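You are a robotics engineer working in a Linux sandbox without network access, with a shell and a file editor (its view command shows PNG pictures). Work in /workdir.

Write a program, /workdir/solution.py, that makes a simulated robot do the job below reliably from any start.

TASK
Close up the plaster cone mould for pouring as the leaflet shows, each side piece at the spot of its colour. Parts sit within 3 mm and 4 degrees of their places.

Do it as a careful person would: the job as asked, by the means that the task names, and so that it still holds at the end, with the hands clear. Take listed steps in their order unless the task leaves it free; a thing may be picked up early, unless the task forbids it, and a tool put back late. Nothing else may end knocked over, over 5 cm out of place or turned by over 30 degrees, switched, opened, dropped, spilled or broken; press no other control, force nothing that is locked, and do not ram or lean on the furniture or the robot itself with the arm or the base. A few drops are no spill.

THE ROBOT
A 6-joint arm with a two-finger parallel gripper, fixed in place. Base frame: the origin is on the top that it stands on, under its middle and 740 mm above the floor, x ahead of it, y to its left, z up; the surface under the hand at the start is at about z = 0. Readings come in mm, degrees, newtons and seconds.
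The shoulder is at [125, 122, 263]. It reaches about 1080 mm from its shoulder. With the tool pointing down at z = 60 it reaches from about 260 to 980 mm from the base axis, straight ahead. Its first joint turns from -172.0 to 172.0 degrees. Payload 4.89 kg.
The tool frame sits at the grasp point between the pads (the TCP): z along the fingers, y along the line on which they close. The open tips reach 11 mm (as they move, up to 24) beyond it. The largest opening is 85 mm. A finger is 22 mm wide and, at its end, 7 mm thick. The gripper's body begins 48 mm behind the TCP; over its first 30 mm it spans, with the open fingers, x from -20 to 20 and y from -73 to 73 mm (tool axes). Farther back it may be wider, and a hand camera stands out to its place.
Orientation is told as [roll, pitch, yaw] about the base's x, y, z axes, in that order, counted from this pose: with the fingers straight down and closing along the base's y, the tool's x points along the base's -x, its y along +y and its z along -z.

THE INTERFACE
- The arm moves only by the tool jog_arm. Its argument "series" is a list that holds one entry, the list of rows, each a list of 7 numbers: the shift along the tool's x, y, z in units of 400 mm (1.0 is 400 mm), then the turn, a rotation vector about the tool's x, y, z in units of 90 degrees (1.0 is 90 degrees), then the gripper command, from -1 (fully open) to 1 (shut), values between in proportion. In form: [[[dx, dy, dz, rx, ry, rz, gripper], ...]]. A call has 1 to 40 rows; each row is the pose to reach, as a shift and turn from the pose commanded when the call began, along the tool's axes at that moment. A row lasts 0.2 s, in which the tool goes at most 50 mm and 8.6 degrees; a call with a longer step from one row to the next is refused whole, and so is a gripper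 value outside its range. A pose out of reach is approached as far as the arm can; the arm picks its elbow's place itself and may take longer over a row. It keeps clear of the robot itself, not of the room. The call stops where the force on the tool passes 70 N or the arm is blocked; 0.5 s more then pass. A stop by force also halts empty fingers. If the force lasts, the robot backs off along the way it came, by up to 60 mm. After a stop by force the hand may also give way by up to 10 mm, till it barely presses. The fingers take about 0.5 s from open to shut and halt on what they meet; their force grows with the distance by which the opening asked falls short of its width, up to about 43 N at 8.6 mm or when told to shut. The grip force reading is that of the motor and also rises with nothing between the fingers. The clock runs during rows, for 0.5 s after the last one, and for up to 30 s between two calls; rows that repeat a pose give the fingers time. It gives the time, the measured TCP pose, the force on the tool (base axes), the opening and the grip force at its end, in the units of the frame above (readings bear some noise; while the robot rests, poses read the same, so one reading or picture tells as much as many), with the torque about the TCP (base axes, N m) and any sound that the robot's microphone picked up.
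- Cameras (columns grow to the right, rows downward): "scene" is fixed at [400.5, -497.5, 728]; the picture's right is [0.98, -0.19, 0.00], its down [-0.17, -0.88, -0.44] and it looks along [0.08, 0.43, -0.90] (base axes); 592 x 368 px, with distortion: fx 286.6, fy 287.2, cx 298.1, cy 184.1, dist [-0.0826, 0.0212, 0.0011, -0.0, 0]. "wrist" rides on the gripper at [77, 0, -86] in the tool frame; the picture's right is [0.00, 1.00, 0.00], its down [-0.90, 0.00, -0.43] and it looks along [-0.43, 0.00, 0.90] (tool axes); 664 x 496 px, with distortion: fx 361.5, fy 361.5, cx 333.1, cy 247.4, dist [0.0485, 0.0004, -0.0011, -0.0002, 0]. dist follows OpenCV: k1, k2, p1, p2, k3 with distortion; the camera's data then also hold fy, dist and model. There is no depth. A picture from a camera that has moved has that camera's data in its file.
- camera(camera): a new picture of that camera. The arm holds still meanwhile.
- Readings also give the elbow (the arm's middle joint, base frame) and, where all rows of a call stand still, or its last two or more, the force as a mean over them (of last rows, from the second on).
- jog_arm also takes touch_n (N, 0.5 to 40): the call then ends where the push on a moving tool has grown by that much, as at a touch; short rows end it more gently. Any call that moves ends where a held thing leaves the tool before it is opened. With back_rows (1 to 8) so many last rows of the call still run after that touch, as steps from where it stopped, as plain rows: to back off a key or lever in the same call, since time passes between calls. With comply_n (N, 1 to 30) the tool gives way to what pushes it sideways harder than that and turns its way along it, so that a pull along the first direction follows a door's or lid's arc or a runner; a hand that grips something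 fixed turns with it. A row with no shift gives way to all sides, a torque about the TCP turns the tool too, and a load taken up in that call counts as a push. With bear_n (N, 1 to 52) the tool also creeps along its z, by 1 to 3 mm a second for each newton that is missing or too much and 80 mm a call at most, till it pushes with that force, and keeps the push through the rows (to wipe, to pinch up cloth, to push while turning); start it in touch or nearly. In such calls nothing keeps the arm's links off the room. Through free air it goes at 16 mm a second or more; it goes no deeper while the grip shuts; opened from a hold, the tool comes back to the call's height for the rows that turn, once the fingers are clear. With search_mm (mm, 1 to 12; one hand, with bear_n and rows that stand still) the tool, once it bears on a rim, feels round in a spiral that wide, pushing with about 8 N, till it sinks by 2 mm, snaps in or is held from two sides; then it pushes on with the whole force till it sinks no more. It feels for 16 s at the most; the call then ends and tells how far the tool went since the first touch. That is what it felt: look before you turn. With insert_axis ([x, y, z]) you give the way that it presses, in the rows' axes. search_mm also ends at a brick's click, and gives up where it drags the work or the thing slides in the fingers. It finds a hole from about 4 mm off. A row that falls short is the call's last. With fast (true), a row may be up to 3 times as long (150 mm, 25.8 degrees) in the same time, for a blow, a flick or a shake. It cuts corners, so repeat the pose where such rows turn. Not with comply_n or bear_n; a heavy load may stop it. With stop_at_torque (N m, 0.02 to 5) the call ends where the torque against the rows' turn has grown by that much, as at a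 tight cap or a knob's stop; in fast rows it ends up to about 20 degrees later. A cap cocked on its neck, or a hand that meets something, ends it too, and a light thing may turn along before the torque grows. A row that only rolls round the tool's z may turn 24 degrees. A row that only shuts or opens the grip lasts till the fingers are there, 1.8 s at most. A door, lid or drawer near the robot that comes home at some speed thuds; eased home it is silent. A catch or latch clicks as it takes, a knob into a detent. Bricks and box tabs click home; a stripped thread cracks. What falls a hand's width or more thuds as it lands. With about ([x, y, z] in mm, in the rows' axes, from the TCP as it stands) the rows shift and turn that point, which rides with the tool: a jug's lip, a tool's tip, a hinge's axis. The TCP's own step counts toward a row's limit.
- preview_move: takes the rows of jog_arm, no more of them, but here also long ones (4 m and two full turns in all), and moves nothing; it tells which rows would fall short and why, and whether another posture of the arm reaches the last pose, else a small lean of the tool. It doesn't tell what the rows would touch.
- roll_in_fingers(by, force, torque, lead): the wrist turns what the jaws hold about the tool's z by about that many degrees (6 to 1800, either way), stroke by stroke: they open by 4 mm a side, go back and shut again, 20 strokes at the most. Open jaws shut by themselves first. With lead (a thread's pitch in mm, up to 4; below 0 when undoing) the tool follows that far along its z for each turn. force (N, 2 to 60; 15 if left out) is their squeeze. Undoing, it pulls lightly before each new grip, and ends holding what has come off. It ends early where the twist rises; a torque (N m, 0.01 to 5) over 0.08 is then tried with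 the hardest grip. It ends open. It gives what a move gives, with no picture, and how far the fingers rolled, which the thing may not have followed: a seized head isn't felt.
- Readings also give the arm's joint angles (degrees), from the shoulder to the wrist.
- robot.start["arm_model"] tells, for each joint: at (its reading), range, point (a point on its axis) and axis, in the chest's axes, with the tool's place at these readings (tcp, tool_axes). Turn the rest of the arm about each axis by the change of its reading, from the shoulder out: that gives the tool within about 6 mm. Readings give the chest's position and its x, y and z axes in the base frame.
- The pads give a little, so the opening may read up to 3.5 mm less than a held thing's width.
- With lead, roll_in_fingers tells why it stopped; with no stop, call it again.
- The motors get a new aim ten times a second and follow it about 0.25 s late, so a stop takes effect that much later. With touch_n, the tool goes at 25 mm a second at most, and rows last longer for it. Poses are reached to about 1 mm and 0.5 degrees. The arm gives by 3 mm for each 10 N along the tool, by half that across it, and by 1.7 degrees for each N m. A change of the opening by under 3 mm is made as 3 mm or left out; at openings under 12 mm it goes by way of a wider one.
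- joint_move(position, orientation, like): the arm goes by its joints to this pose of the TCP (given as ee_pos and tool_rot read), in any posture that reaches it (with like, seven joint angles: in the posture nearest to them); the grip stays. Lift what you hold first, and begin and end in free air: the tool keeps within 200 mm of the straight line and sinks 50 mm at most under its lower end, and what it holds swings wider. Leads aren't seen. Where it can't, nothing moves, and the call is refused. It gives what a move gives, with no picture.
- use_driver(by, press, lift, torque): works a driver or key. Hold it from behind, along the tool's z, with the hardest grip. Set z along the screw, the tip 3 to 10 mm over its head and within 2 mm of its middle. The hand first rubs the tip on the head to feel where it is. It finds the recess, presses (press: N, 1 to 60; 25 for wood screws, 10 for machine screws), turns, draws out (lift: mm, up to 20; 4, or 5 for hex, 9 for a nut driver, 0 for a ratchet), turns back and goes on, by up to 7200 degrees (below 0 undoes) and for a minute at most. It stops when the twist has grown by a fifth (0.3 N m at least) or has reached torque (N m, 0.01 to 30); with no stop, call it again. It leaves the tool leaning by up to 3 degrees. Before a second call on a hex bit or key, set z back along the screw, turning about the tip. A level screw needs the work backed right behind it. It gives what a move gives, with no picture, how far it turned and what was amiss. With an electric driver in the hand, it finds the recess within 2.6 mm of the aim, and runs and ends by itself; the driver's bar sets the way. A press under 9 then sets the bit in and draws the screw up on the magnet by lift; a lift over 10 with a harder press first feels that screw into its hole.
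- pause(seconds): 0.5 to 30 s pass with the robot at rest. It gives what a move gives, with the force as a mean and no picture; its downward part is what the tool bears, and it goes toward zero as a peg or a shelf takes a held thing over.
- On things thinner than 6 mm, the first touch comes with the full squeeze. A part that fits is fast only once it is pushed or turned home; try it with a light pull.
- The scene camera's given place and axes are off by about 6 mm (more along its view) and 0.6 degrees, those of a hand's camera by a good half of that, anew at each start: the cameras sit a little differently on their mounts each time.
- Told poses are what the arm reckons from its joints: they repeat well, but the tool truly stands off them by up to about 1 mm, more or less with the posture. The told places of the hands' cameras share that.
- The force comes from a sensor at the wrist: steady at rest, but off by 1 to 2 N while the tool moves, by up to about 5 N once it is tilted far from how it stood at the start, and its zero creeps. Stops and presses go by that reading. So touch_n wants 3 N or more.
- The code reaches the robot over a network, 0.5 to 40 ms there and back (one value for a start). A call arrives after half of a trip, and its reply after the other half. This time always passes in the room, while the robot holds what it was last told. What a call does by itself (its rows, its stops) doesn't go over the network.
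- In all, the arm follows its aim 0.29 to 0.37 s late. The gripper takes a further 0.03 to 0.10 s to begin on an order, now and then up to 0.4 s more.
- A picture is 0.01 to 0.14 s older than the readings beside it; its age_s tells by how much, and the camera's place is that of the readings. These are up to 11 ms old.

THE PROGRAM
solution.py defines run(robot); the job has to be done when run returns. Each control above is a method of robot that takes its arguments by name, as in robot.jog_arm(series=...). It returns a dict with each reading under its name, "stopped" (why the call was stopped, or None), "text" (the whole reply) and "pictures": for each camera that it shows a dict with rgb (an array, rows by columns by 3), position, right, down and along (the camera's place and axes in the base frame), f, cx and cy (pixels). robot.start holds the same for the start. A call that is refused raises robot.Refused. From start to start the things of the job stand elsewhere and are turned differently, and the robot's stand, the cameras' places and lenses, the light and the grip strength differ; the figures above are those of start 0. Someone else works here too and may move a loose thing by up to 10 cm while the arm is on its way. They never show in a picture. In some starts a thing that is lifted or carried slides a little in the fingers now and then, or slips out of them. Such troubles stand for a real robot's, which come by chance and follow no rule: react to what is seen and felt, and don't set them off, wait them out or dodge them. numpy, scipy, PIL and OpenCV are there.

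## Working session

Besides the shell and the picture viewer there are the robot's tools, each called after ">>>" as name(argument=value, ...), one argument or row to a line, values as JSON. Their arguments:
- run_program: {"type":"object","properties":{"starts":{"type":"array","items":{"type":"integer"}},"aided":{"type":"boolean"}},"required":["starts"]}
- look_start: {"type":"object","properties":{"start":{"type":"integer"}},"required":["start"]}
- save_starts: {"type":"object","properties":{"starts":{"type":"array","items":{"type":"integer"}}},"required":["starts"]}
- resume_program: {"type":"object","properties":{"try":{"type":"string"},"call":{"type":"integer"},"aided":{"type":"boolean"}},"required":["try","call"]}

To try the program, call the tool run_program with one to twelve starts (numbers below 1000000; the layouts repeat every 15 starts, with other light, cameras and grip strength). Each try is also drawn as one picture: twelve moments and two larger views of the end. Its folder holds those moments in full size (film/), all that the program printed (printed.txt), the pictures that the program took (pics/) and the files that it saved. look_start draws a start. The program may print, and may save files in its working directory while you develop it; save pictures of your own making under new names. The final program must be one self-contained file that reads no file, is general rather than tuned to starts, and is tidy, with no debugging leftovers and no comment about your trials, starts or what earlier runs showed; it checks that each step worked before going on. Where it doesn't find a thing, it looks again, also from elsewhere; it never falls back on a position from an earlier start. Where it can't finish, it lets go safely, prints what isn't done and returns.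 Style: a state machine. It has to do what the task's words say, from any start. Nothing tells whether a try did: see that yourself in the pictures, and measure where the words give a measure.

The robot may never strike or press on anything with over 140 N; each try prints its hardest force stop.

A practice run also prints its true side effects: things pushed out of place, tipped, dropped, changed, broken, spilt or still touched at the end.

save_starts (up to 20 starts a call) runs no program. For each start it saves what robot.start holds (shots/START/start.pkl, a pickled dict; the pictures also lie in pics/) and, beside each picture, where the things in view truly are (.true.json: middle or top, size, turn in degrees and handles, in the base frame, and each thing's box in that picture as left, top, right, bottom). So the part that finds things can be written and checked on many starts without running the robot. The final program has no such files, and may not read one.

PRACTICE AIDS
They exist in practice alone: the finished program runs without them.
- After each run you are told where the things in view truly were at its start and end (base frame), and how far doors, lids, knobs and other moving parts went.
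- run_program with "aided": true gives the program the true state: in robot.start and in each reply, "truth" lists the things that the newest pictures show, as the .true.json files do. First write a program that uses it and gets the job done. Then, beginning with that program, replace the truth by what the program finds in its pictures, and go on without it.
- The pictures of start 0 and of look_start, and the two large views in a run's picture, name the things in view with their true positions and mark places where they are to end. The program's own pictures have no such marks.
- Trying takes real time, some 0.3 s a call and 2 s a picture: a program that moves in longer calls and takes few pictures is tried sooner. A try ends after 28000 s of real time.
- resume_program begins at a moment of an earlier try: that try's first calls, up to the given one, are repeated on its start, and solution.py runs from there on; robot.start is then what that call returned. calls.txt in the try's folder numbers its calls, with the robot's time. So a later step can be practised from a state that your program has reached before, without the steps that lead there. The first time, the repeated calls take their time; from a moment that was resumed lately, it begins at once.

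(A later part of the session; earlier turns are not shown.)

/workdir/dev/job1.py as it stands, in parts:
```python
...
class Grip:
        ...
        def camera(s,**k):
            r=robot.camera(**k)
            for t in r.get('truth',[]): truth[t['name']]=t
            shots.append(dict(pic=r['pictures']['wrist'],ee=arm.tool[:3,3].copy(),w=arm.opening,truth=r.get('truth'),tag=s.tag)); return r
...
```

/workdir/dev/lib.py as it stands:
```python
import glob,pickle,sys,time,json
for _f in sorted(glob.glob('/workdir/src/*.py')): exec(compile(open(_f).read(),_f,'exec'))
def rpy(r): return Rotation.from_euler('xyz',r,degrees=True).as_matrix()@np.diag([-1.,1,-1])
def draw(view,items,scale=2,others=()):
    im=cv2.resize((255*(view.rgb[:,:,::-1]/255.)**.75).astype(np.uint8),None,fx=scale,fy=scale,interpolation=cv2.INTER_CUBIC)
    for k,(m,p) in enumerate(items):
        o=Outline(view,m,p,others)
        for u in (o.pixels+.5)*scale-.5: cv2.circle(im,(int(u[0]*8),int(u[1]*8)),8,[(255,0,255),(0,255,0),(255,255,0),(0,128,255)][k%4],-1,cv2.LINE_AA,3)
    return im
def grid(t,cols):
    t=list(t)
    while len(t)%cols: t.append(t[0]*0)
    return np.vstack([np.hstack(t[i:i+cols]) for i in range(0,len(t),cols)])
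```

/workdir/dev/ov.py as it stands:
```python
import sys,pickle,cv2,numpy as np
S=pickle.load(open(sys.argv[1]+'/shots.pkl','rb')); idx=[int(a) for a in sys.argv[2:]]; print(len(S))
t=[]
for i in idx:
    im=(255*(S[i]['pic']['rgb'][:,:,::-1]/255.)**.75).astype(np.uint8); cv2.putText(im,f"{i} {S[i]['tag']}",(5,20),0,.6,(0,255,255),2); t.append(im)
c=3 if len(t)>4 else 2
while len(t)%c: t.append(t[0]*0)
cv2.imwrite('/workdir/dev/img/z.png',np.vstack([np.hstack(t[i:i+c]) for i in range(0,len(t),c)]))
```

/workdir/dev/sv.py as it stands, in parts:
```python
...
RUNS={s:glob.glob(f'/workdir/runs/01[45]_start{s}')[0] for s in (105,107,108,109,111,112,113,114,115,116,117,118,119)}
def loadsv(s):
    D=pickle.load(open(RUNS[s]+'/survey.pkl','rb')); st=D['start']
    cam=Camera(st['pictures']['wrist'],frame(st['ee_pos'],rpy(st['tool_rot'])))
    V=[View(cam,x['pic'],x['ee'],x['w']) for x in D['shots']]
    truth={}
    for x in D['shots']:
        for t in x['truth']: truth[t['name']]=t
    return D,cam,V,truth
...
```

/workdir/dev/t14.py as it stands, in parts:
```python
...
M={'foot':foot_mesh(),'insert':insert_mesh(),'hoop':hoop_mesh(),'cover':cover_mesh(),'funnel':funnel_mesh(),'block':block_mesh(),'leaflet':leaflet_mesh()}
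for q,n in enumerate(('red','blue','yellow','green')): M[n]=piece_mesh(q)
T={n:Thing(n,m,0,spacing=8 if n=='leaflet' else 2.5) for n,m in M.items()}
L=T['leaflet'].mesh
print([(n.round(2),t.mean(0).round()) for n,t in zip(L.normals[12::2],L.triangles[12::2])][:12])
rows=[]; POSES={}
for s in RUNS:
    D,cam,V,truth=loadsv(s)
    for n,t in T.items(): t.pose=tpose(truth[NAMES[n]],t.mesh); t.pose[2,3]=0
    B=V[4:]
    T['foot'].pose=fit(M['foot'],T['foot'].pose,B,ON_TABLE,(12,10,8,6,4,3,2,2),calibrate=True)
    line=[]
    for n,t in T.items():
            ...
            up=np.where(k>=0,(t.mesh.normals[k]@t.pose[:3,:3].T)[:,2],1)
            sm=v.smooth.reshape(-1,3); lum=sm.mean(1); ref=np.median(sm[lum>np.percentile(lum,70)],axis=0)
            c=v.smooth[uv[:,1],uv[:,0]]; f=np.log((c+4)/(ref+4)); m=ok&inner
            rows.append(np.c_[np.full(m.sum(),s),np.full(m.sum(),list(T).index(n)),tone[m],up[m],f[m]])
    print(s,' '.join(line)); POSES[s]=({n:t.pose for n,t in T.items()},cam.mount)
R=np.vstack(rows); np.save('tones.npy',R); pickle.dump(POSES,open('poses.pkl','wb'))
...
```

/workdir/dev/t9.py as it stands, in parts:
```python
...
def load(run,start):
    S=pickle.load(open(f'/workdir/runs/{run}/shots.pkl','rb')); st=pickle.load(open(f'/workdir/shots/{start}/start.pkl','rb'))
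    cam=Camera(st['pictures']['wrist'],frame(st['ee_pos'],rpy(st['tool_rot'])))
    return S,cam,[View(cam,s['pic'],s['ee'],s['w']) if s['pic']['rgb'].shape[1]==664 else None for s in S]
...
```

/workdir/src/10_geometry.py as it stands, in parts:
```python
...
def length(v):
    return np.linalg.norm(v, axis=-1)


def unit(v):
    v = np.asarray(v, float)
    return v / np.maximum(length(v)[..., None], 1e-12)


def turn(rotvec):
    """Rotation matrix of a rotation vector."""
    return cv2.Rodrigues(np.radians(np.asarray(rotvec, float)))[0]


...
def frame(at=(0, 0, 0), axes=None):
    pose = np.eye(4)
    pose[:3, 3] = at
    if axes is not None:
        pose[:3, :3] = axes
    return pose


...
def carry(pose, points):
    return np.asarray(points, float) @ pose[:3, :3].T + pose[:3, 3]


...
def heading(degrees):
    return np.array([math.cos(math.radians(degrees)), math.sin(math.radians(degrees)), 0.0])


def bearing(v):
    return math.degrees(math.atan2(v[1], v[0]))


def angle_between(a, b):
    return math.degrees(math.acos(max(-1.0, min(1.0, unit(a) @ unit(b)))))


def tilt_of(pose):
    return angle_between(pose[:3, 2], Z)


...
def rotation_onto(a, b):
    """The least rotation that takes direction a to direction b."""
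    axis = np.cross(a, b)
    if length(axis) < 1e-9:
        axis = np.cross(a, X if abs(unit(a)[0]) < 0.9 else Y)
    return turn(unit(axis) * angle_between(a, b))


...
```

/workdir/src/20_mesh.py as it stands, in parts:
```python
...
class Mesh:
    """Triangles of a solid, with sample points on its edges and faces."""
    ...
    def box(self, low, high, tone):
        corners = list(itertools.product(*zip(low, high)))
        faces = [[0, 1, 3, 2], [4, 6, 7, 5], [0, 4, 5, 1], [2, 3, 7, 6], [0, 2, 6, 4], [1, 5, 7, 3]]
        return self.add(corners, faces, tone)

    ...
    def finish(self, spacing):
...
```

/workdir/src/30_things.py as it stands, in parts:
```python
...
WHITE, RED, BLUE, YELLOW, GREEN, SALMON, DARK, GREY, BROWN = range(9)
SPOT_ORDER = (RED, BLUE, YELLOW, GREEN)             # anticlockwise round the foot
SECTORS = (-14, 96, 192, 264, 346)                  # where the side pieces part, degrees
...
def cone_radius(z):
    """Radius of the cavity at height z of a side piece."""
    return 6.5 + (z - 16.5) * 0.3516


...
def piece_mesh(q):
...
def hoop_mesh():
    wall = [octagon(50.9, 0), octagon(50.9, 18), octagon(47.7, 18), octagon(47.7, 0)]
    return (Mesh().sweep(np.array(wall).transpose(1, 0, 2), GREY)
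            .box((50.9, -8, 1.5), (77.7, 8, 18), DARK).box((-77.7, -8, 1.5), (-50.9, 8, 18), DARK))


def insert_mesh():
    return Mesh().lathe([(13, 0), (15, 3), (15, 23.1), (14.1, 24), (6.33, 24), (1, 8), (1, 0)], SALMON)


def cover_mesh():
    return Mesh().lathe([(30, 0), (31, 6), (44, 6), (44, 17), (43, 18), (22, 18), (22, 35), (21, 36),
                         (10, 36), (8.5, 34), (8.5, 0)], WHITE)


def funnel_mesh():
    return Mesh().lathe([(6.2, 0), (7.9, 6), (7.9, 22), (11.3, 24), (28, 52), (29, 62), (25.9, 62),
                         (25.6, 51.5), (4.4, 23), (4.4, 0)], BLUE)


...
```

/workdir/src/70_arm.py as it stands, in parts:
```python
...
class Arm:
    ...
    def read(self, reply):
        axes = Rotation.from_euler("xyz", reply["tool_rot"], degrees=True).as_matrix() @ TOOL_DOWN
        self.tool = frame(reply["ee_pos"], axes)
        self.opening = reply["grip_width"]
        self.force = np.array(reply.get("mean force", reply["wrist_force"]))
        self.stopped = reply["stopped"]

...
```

```bash
cd /workdir && cat > src/40_hand.py <<'EOF'

# ---------------------------------------------------------------- the hand and its grips

FULL_OPENING = 85.1
Grip = collections.namedtuple("Grip", "tool width squeeze cost seats")


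def tip_reach(opening):
    """How far the fingertips stand beyond the TCP."""
    return math.sqrt(57.5 ** 2 - (opening / 2 - 5.7) ** 2) - 33.2


@functools.lru_cache(maxsize=None)
def finger_mesh(opening):
    """The fingers as they hide things from the camera, with a little to spare."""
    mesh, half, tip = Mesh(), opening / 2, tip_reach(opening)
    for side in (1, -1):
        for wide, low, high, back, front in ((12.5, half - 1, half + 9, tip - 40, tip + 1.5),
                                             (11, half + 7, half + 19, tip - 50, tip - 6),
                                             (21, half - 3, half + 24, -70, tip - 36),
                                             (21, min(half - 3, 8), 80, -70, tip - 48)):
            low, high = sorted((side * low, side * high))
            mesh.box((-wide, low, back), (wide, high, front), DARK)
    return mesh.finish(50)


@functools.lru_cache(maxsize=None)
def hand_balls(opening):
    """Balls (x, y, z, radius) in the tool frame that cover fingers, gripper and camera."""
    half, tip = opening / 2, tip_reach(opening)
    balls = [(0, 0, -100, 42), (0, 0, -140, 45), (0, 0, -190, 48), (0, 0, -242, 62),
             (85, 0, -108, 38), (45, 0, -115, 30), (0, 0, -70, 25)]
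    for side in (1, -1):
        balls += [(x, side * (half + 4), tip - back, 4) for x in (-7, 0, 7) for back in (4, 12, 22, 32)]
        balls += [(0, side * (half + 11), tip - back, 8) for back in (16, 28)]
        balls += [(x, side * (half + 11), tip - 48, 12) for x in (-8, 8)]
        balls += [(0, side * (half / 2 + 32), -58, 21), (0, side * 28, -68, 22)]
    return np.array(balls, float)


def pinches(middle, closing, width, depths, swings, leans=(0,), squeeze=0, cost=0, seats=True):
    """Grips, in a thing's frame, that pinch it at middle along closing with the fingertips a depth
    beyond. The hand comes from above, swung about the closing line and leaning along it."""
    across = np.cross(closing, -Z)
    grips = []
    for depth, swing, lean, flip in itertools.product(depths, swings, leans, (0, 180)):
        axes = turn(closing * swing) @ turn(across * lean) @ np.array([across, closing, -Z]).T @ turn(Z * flip)
        tool = frame(middle + axes[:, 2] * (depth - tip_reach(width)), axes)
        grips.append(Grip(tool, width, squeeze, cost + 2 * (depths[0] - depth), seats))
    return grips


def round_pinches(z, *shape, **manner):
    return [grip for a in range(0, 180, 15) for grip in pinches(Z * z, heading(a), *shape, **manner)]


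def piece_grips(q):
    """Across the wall from the cavity to the outside; or, to stand it up, across a parting face."""
    inner, outer = math.sqrt(cone_radius(62) ** 2 - 10 ** 2), 56.4
    outward = heading(45 + 90 * q)
    grips = pinches(outward * (inner + outer) / 2 + Z * 62, outward, outer - inner, (0,),
                    (0, 6, -6, 12, -12), (0, 5, 10))
    for cut, face in ((SECTORS[q + 1], 90 * q), (SECTORS[q], 90 * q + 90)):
        on_cut = heading(cut) * 26
        width = 50 - on_cut @ heading(face)
        closing = heading(face + ((cut - face) % 180 - 90) / 2)
        for z, cost in ((38, 0), (54, 10)):
            grips += pinches(on_cut + heading(face) * width / 2 + Z * z, closing, width, (12,),
                             range(-180, 180, 10), cost=cost, seats=False)
    return grips


def hoop_grips():
    """By a lug; or, to move it first, by its wall."""
    grips = []
    for a in (0, 180):
        grips += pinches(heading(a) * 66 + Z * 12, heading(a + 90), 16, (8, 5), (8, 18, 28, 0, -12, -24, -36))
    for a in range(0, 360, 90):
        for along in ((-22, 22) if a % 180 == 0 else (0,)):
            grips += pinches(heading(a) * 49.3 + heading(a + 90) * along + Z * 11, heading(a), 3.2, (7, 3),
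                             range(-36, 37, 12), cost=30, seats=False)
    return grips


def insert_grips():
    return (round_pinches(19, 30, (8, 4, 0), (0, 10, -10, 20, -20, 35, -35, 50, -50))
            + round_pinches(10, 30, (5,), range(-180, 180, 20), seats=False))


def cover_grips():
    return (round_pinches(29, 44, (8, 5, 2), (0, 10, -10, 20, -20, 28, -28, 35, -35))
            + round_pinches(-3, 61, (8, 4), range(120, 241, 10), seats=False))


def funnel_grips():
    return (round_pinches(57, 57.5, (11,), (0, 10, -10, 20, -20, 30, -30, 40, -40, 55, -55), squeeze=53)
            + round_pinches(13, 15.8, (5,), range(-180, 180, 15), squeeze=11, seats=False))


def leaflet_grips():
    down = unit([0, -150.5, -261])
    normal = np.cross(X, down)
    return [Grip(frame([x, 55, 264.5] + down * (30 - tip_reach(2)),
                       np.array([np.cross(side * normal, down), side * normal, down]).T), 2, 0, abs(x) / 10, True)
            for x in (0, -60, 60) for side in (1, -1)]

EOF
cat > src/45_catalogue.py <<'EOF'

# ---------------------------------------------------------------- the things

class Thing:
    """A rigid thing. period is the least turn about z that leaves it alike, 0 if it is round;
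    cues tells the tones by which it is spotted, with the least area of each in mm2."""

    def __init__(self, name, mesh, period, cues, grips=(), spacing=2.5):
        self.name, self.mesh, self.period = name, mesh.finish(spacing), period
        self.cues, self.grips = cues, grips
        self.pose = None                            # where it is an obstacle
        self.place = None                           # where it was seen last
        self.sure = False

    @property
    def middle(self):
        return carry(self.pose, self.mesh.middle)

    def put(self, pose):
        if not self.period:                         # a round thing is told with its x level
            level = np.cross(Z, pose[:3, 2]) if 2 < tilt_of(pose) < 178 else X
            pose = pose @ frame(axes=turn(Z * bearing(level @ pose[:3, :3])))
        self.pose, self.sure = pose, True
        self.place = self.middle

    def lose(self):
        self.pose, self.sure = None, False

    def undersides(self, effort):
        """The directions, in its own frame, that may point down: upright at effort 0, on any face
        that bears it at 1, and any at 2."""
        if effort == 0:
            return [-Z]
        if effort == 1:
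            planes, centre = self.mesh.hull.equations, self.mesh.surface.mean(axis=0)
            feet = centre - planes[:, :3] * (planes @ [*centre, 1])[:, None]
            downs = planes[(feet @ planes[:, :3].T + planes[:, 3]).max(axis=1) < 0.3, :3]
        else:
            downs = [heading(137.5 * k) * math.sqrt(1 - z * z) + Z * z for k, z in enumerate(np.linspace(-1, 1, 70))]
        if not self.period:
            downs = [Y * math.hypot(x, y) + Z * z for x, y, z in downs]
        kept = [-Z]
        for down in downs:
            if min(angle_between(down, other) for other in kept) > 8:
                kept.append(down)
        return kept

    def attitudes(self, effort):
        """The orientations in which to look for it."""
        for down in self.undersides(effort):
            axes = rotation_onto(down, -Z)
            girth = length(((self.mesh.corners - self.mesh.middle) @ axes.T)[:, :2]).max()
            period = self.period if abs(down[2]) > 0.999 else self.period or 360
            steps = math.ceil(math.radians(period) * girth / (8, 8, 14)[effort])
            for yaw in np.linspace(0, period, max(steps, 1), endpoint=False):
                yield turn(Z * yaw) @ axes


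class Part(Thing):
    """A part of the mould. seat is the height of its place in the foot's frame; it comes in by
    the stages, offsets from that place."""

    def __init__(self, name, mesh, period, cues, grips, seat, stages):
        super().__init__(name, mesh, period, cues, grips)
        self.seat, self.stages = frame(Z * seat), stages
        self.seated = False


def mould_parts():
    """The parts in the leaflet's order."""
    pieces = [Part(f"{colour} piece", piece_mesh(q), 360, {SPOT_ORDER[q]: 40, WHITE: 500}, piece_grips(q), 28,
                   [heading(45 + 90 * q) * out + Z * up for out, up in ((28, 18), (5, 12), (0.6, 12))])
              for q, colour in enumerate(("red", "blue", "yellow", "green"))]
    return [Part("tip insert", insert_mesh(), 0, {SALMON: 200}, insert_grips(), 20, [Z * 28, Z * 12]),
            *pieces,
            Part("hoop", hoop_mesh(), 180, {GREY: 250}, hoop_grips(), 78, [Z * 58, Z * 49]),
            Part("cover", cover_mesh(), 0, {WHITE: 1200}, cover_grips(), 117, [Z * 22, Z * 10]),
            Part("funnel", funnel_mesh(), 0, {BLUE: 600}, funnel_grips(), 130, [Z * 38, Z * 27])]

EOF
cd dev && python - <<'EOF'
import re
s=open('t14.py').read()
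s=s.replace("T={n:Thing(n,m,0,spacing=8 if n=='leaflet' else 2.5) for n,m in M.items()}","T={n:Thing(n,m,0,{},spacing=8 if n=='leaflet' else 2.5) for n,m in M.items()}")
s=s.replace("np.percentile(lum,70)","np.percentile(lum,98.5)").replace("print(s,' '.join(line)); ","").replace("print([(n.round(2)","#")
s+='''
for s in RUNS:
    for nm,sel in (('table',R[:,2]==-1),('white',(R[:,2]==0)&(R[:,3]>.7)),('hoop',(R[:,2]==7)&(R[:,1]==2)),('yel',R[:,2]==3),('brown',(R[:,2]==8)&(R[:,3]>.7)),('salm',(R[:,2]==5))):
        x=R[sel&(R[:,0]==s)][:,4:]; print(nm,pc(x[:,0]-x[:,2]),pc(x.mean(1)),end=' ')
    print()
'''
open('t14.py','w').write(s)
EOF
python t14.py
```

```text
WHITE foot up 576066 hue [-145.   37.  111.] sat [0.   0.01 0.07] L [-0.3  -0.05  0.01]
WHITE foot side 77191 hue [30. 37. 46.] sat [0.02 0.07 0.2 ] L [-0.94 -0.3  -0.07]
WHITE cover up 134666 hue [-158.   37.  123.] sat [0.   0.01 0.07] L [-0.27 -0.04  0.04]
WHITE cover side 23862 hue [29. 37. 46.] sat [0.03 0.11 0.21] L [-1.51 -0.51 -0.18]
WHITE leaflet side 109517 hue [-138.   34.   54.] sat [0.   0.03 0.22] L [-1.12 -0.18 -0.02]
WHITE red up 37922 hue [-133.   38.   82.] sat [0.   0.02 0.13] L [-0.44 -0.08  0.01]
WHITE red side 97410 hue [32. 38. 44.] sat [0.03 0.08 0.21] L [-0.74 -0.27 -0.09]
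WHITE blue up 36385 hue [-136.   38.   75.] sat [0.   0.02 0.13] L [-0.49 -0.08  0.02]
WHITE blue side 76570 hue [33. 37. 43.] sat [0.06 0.14 0.23] L [-0.87 -0.44 -0.2 ]
WHITE yellow up 29223 hue [-157.   36.   91.] sat [0.   0.02 0.11] L [-0.4  -0.04  0.05]
WHITE yellow side 61029 hue [32. 38. 44.] sat [0.03 0.09 0.21] L [-0.69 -0.3  -0.09]
WHITE green up 26930 hue [-154.   39.  130.] sat [0.   0.02 0.12] L [-0.44 -0.05  0.07]
WHITE green side 100459 hue [33. 38. 43.] sat [0.04 0.11 0.23] L [-0.83 -0.37 -0.12]
RED foot up 3127 hue [ 6.  8. 10.] sat [0.7  1.05 1.49] L [-1.08 -0.68 -0.44]
RED red up 5316 hue [ 7.  9. 13.] sat [0.8  1.29 1.7 ] L [-1.23 -0.9  -0.5 ]
RED red side 141 hue [ 6. 13. 16.] sat [0.82 1.28 2.04] L [-1.72 -1.57 -1.21]
BLUE foot up 3590 hue [206. 211. 216.] sat [0.65 0.99 1.38] L [-0.95 -0.62 -0.42]
BLUE funnel up 9756 hue [202. 206. 210.] sat [0.51 0.76 1.07] L [-0.85 -0.51 -0.3 ]
BLUE funnel side 57354 hue [196. 200. 205.] sat [0.79 1.36 1.83] L [-1.72 -1.42 -0.9 ]
BLUE blue up 5085 hue [207. 211. 216.] sat [0.67 0.98 1.31] L [-0.97 -0.55 -0.41]
BLUE blue side 408 hue [205. 214. 223.] sat [0.47 0.83 1.52] L [-1.56 -1.36 -1.06]
YELLOW foot up 3582 hue [43. 46. 51.] sat [0.34 0.58 1.25] L [-0.56 -0.19 -0.11]
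YELLOW yellow up 5644 hue [43. 47. 52.] sat [0.35 0.63 1.33] L [-0.59 -0.22 -0.09]
YELLOW yellow side 62 hue [47. 51. 53.] sat [0.89 1.63 2.13] L [-1.32 -1.05 -0.75]
GREEN foot up 3541 hue [120. 127. 139.] sat [0.45 0.67 0.96] L [-1.15 -0.71 -0.52]
GREEN green up 4415 hue [121. 127. 139.] sat [0.46 0.7  0.98] L [-1.1  -0.71 -0.48]
GREEN green side 492 hue [ 93. 131. 141.] sat [0.38 0.75 1.11] L [-1.72 -1.41 -1.12]
SALMON insert up 17231 hue [16. 18. 21.] sat [0.42 0.56 0.74] L [-0.7  -0.35 -0.23]
SALMON insert side 9947 hue [12. 18. 21.] sat [0.58 0.76 0.9 ] L [-1.54 -1.21 -0.68]
DARK foot up 218042 hue [-157. -138.   28.] sat [0.01 0.06 0.11] L [-1.46 -1.11 -0.86]
DARK foot side 9865 hue [-167. -144.   99.] sat [0.01 0.06 0.13] L [-1.79 -1.52 -1.19]
DARK hoop up 10826 hue [-155. -128.   36.] sat [0.01 0.05 0.1 ] L [-1.55 -1.34 -1.14]
DARK hoop side 6375 hue [-171. -156.  115.] sat [0.02 0.11 0.21] L [-2.01 -1.85 -1.34]
GREY hoop up 8443 hue [-156. -140.   21.] sat [0.01 0.03 0.05] L [-0.48 -0.28 -0.14]
GREY hoop side 33203 hue [-147.   25.   69.] sat [0.01 0.03 0.1 ] L [-1.37 -1.   -0.49]
GREY leaflet up 120 hue [26. 38. 51.] sat [0.01 0.03 0.16] L [-0.99 -0.32 -0.18]
BROWN block up 113523 hue [24. 28. 30.] sat [0.35 0.47 0.55] L [-1.32 -0.79 -0.65]
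BROWN block side 32214 hue [10. 21. 28.] sat [0.12 0.26 0.5 ] L [-1.8  -1.66 -1.25]
table  up 1451545 hue [28. 36. 42.] sat [0.1  0.18 0.27] L [-1.24 -0.79 -0.52]
table [0.14 0.26 0.36] [-1.3  -0.84 -0.59] white [-0.01  0.02  0.15] [-0.38 -0.06  0.02] hoop [-0.03  0.08  0.12] [-1.29 -1.   -0.23] yel [0.5  0.61 1.42] [-0.62 -0.22 -0.15] brown [0.51 0.63 0.67] [-1.2  -0.82 -0.76] salm [0.61 0.76 1.06] [-1.48 -0.72 -0.31] 
table [0.15 0.25 0.44] [-1.14 -0.73 -0.47] white [-0.01  0.01  0.11] [-0.3  -0.04  0.03] hoop [-0.04  0.07  0.13] [-1.26 -0.85 -0.18] yel [0.33 0.41 1.21] [-0.57 -0.12 -0.05] brown [0.52 0.6  0.65] [-1.08 -0.7  -0.65] salm [0.55 0.71 0.99] [-1.38 -0.46 -0.27] 
table [0.1  0.19 0.23] [-1.28 -0.91 -0.62] white [-0.01  0.02  0.09] [-0.34 -0.09  0.03] hoop [-0.06 -0.    0.04] [-1.53 -1.15 -0.31] yel [0.66 1.   1.35] [-0.5  -0.39 -0.19] brown [0.39 0.53 0.58] [-1.43 -0.85 -0.77] salm [0.59 0.73 0.98] [-1.4  -0.51 -0.28] 
table [0.13 0.23 0.27] [-1.16 -0.73 -0.52] white [-0.01  0.01  0.09] [-0.29 -0.04  0.02] hoop [-0.03  0.05  0.09] [-1.37 -0.89 -0.23] yel [0.44 0.56 1.17] [-0.5  -0.27 -0.12] brown [0.46 0.58 0.62] [-1.32 -0.72 -0.67] salm [0.51 0.69 0.98] [-1.37 -0.43 -0.18] 
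table [0.16 0.24 0.35] [-1.2  -0.78 -0.58] white [-0.01  0.02  0.11] [-0.31 -0.05  0.02] hoop [-0.02  0.06  0.11] [-1.36 -1.   -0.23] yel [0.52 0.74 1.39] [-0.55 -0.28 -0.14] brown [0.42 0.58 0.63] [-1.55 -0.82 -0.73] salm [0.59 0.71 0.97] [-1.5  -0.39 -0.31] 
table [0.12 0.2  0.27] [-1.26 -0.84 -0.59] white [-0.01  0.01  0.08] [-0.31 -0.06  0.02] hoop [-0.05  0.01  0.06] [-1.31 -0.94 -0.16] yel [0.55 0.69 1.36] [-0.58 -0.22 -0.16] brown [0.4  0.55 0.6 ] [-1.6  -0.83 -0.74] salm [0.64 0.75 0.97] [-1.52 -0.63 -0.38] 
table [0.13 0.19 0.24] [-1.19 -0.7  -0.46] white [-0.01  0.01  0.07] [-0.25 -0.04  0.02] hoop [-0.03  0.03  0.08] [-1.3  -0.91 -0.18] yel [0.36 0.48 0.93] [-0.42 -0.14 -0.05] brown [0.47 0.54 0.59] [-1.09 -0.7  -0.62] salm [0.45 0.62 0.97] [-1.32 -0.37 -0.17] 
table [0.18 0.26 0.32] [-1.26 -0.78 -0.51] white [-0.01  0.02  0.11] [-0.31 -0.05  0.02] hoop [-0.02  0.07  0.15] [-1.29 -0.85 -0.23] yel [0.32 0.46 1.2 ] [-0.56 -0.14 -0.1 ] brown [0.52 0.62 0.67] [-1.15 -0.73 -0.67] salm [0.48 0.69 1.02] [-1.47 -0.46 -0.24] 
table [0.1  0.18 0.22] [-1.26 -0.85 -0.6 ] white [-0.01  0.01  0.08] [-0.32 -0.05  0.02] hoop [-0.05 -0.01  0.03] [-1.2  -0.89 -0.25] yel [0.55 0.74 1.52] [-0.6  -0.21 -0.16] brown [0.25 0.49 0.55] [-1.43 -0.85 -0.78] salm [0.59 0.75 0.93] [-1.41 -0.56 -0.26] 
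table [0.09 0.15 0.19] [-1.3  -0.79 -0.56] white [-0.    0.01  0.06] [-0.32 -0.05  0.02] hoop [-0.06 -0.01  0.03] [-1.26 -1.   -0.2 ] yel [0.61 0.81 1.42] [-0.51 -0.27 -0.18] brown [0.39 0.49 0.53] [-1.37 -0.82 -0.71] salm [0.58 0.65 0.92] [-1.4  -0.41 -0.24] 
table [0.18 0.24 0.36] [-1.09 -0.71 -0.45] white [-0.01  0.01  0.08] [-0.23 -0.04  0.02] hoop [-0.02  0.06  0.13] [-1.28 -0.82 -0.22] yel [0.34 0.5  0.64] [-0.22 -0.18 -0.12] brown [0.51 0.57 0.62] [-1.02 -0.66 -0.59] salm [0.44 0.63 1.02] [-1.44 -0.46 -0.26] 
table [0.1  0.18 0.22] [-1.26 -0.86 -0.59] white [-0.    0.01  0.08] [-0.34 -0.07  0.01] hoop [-0.05 -0.01  0.04] [-1.38 -0.94 -0.3 ] yel [0.53 0.68 1.39] [-0.61 -0.22 -0.17] brown [0.42 0.51 0.56] [-1.22 -0.79 -0.73] salm [0.56 0.7  0.94] [-1.44 -0.58 -0.25] 
table [0.09 0.17 0.2 ] [-1.25 -0.82 -0.57] white [-0.01  0.01  0.08] [-0.37 -0.05  0.01] hoop [-0.05 -0.01  0.04] [-1.38 -1.01 -0.25] yel [0.54 0.67 2.09] [-0.87 -0.2  -0.14] brown [0.42 0.51 0.55] [-1.13 -0.76 -0.69] salm [0.55 0.7  0.89] [-1.48 -0.6  -0.28] 
```

```bash
cd /workdir/dev && cat > t15.py <<'EOF'
from sv import *
import t9
def ref(v):
    sm=v.smooth.reshape(-1,3); lum=sm.min(1); r=np.median(sm[lum>np.percentile(lum,98.5)],axis=0); return r
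for s in (105,108,114,117):
    D,cam,V,truth=loadsv(s)
    print(s,' '.join(f"{r.mean():.0f}({np.log(r[0]/r[1]):.2f},{np.log(r[2]/r[1]):.2f})" for r in map(ref,V)))
S,cam,V=t9.load('010_start1',1)
print(' '.join(f"{s['tag']}:{r.mean():.0f}({np.log(r[0]/r[1]):.2f},{np.log(r[2]/r[1]):.2f})" for s,r in zip(S,map(ref,V))))
EOF
python t15.py; python ov.py ../runs/010_start1 4 5 6 7 8 9 12 13 14 15 16 17
```

```text
105 175(0.09,-0.11) 172(0.09,-0.11) 172(0.09,-0.11) 178(0.09,-0.11) 185(0.09,-0.11) 168(0.09,-0.12) 181(0.09,-0.11) 189(0.09,-0.11) 169(0.10,-0.11) 165(0.09,-0.11)
108 162(0.07,-0.07) 190(0.06,-0.07) 194(0.06,-0.07) 178(0.06,-0.07) 177(0.07,-0.07) 196(0.07,-0.06) 184(0.06,-0.07) 179(0.06,-0.07) 187(0.07,-0.07) 159(0.07,-0.08)
114 187(0.08,-0.06) 191(0.08,-0.06) 178(0.08,-0.06) 177(0.08,-0.06) 190(0.08,-0.06) 179(0.08,-0.06) 190(0.08,-0.06) 187(0.08,-0.06) 197(0.08,-0.07) 176(0.08,-0.07)
117 183(0.10,-0.06) 163(0.10,-0.06) 186(0.10,-0.06) 181(0.10,-0.06) 192(0.10,-0.06) 185(0.11,-0.06) 184(0.10,-0.06) 192(0.10,-0.06) 170(0.11,-0.07) 161(0.11,-0.07)
:183(0.03,-0.04) :211(0.03,-0.03) :212(0.03,-0.03) :195(0.03,-0.03) insert:193(0.03,-0.04) insert:188(0.03,-0.04) insert:202(0.04,-0.04) insert:186(0.03,-0.04) insert:202(0.03,-0.03) insert:200(0.03,-0.03) insert:198(0.03,-0.03) insert:207(0.03,-0.03) insert:197(0.03,-0.03) red:187(0.03,-0.03) red:202(0.03,-0.03) red:196(0.04,-0.04) red:195(0.03,-0.03) red:187(0.04,-0.05) red:180(0.04,-0.05) red:183(0.04,-0.04) red:171(0.04,-0.04) red:179(0.04,-0.05) blue:183(0.04,-0.04) blue:172(0.05,-0.06) blue:157(0.05,-0.06) blue:172(0.05,-0.06) blue:203(0.03,-0.03) blue:196(0.03,-0.04) blue:199(0.03,-0.04) blue:200(0.03,-0.04) blue:186(0.03,-0.04) yellow:188(0.03,-0.04) yellow:189(0.03,-0.04) yellow:197(0.04,-0.04) yellow:191(0.03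,-0.04)
35
```

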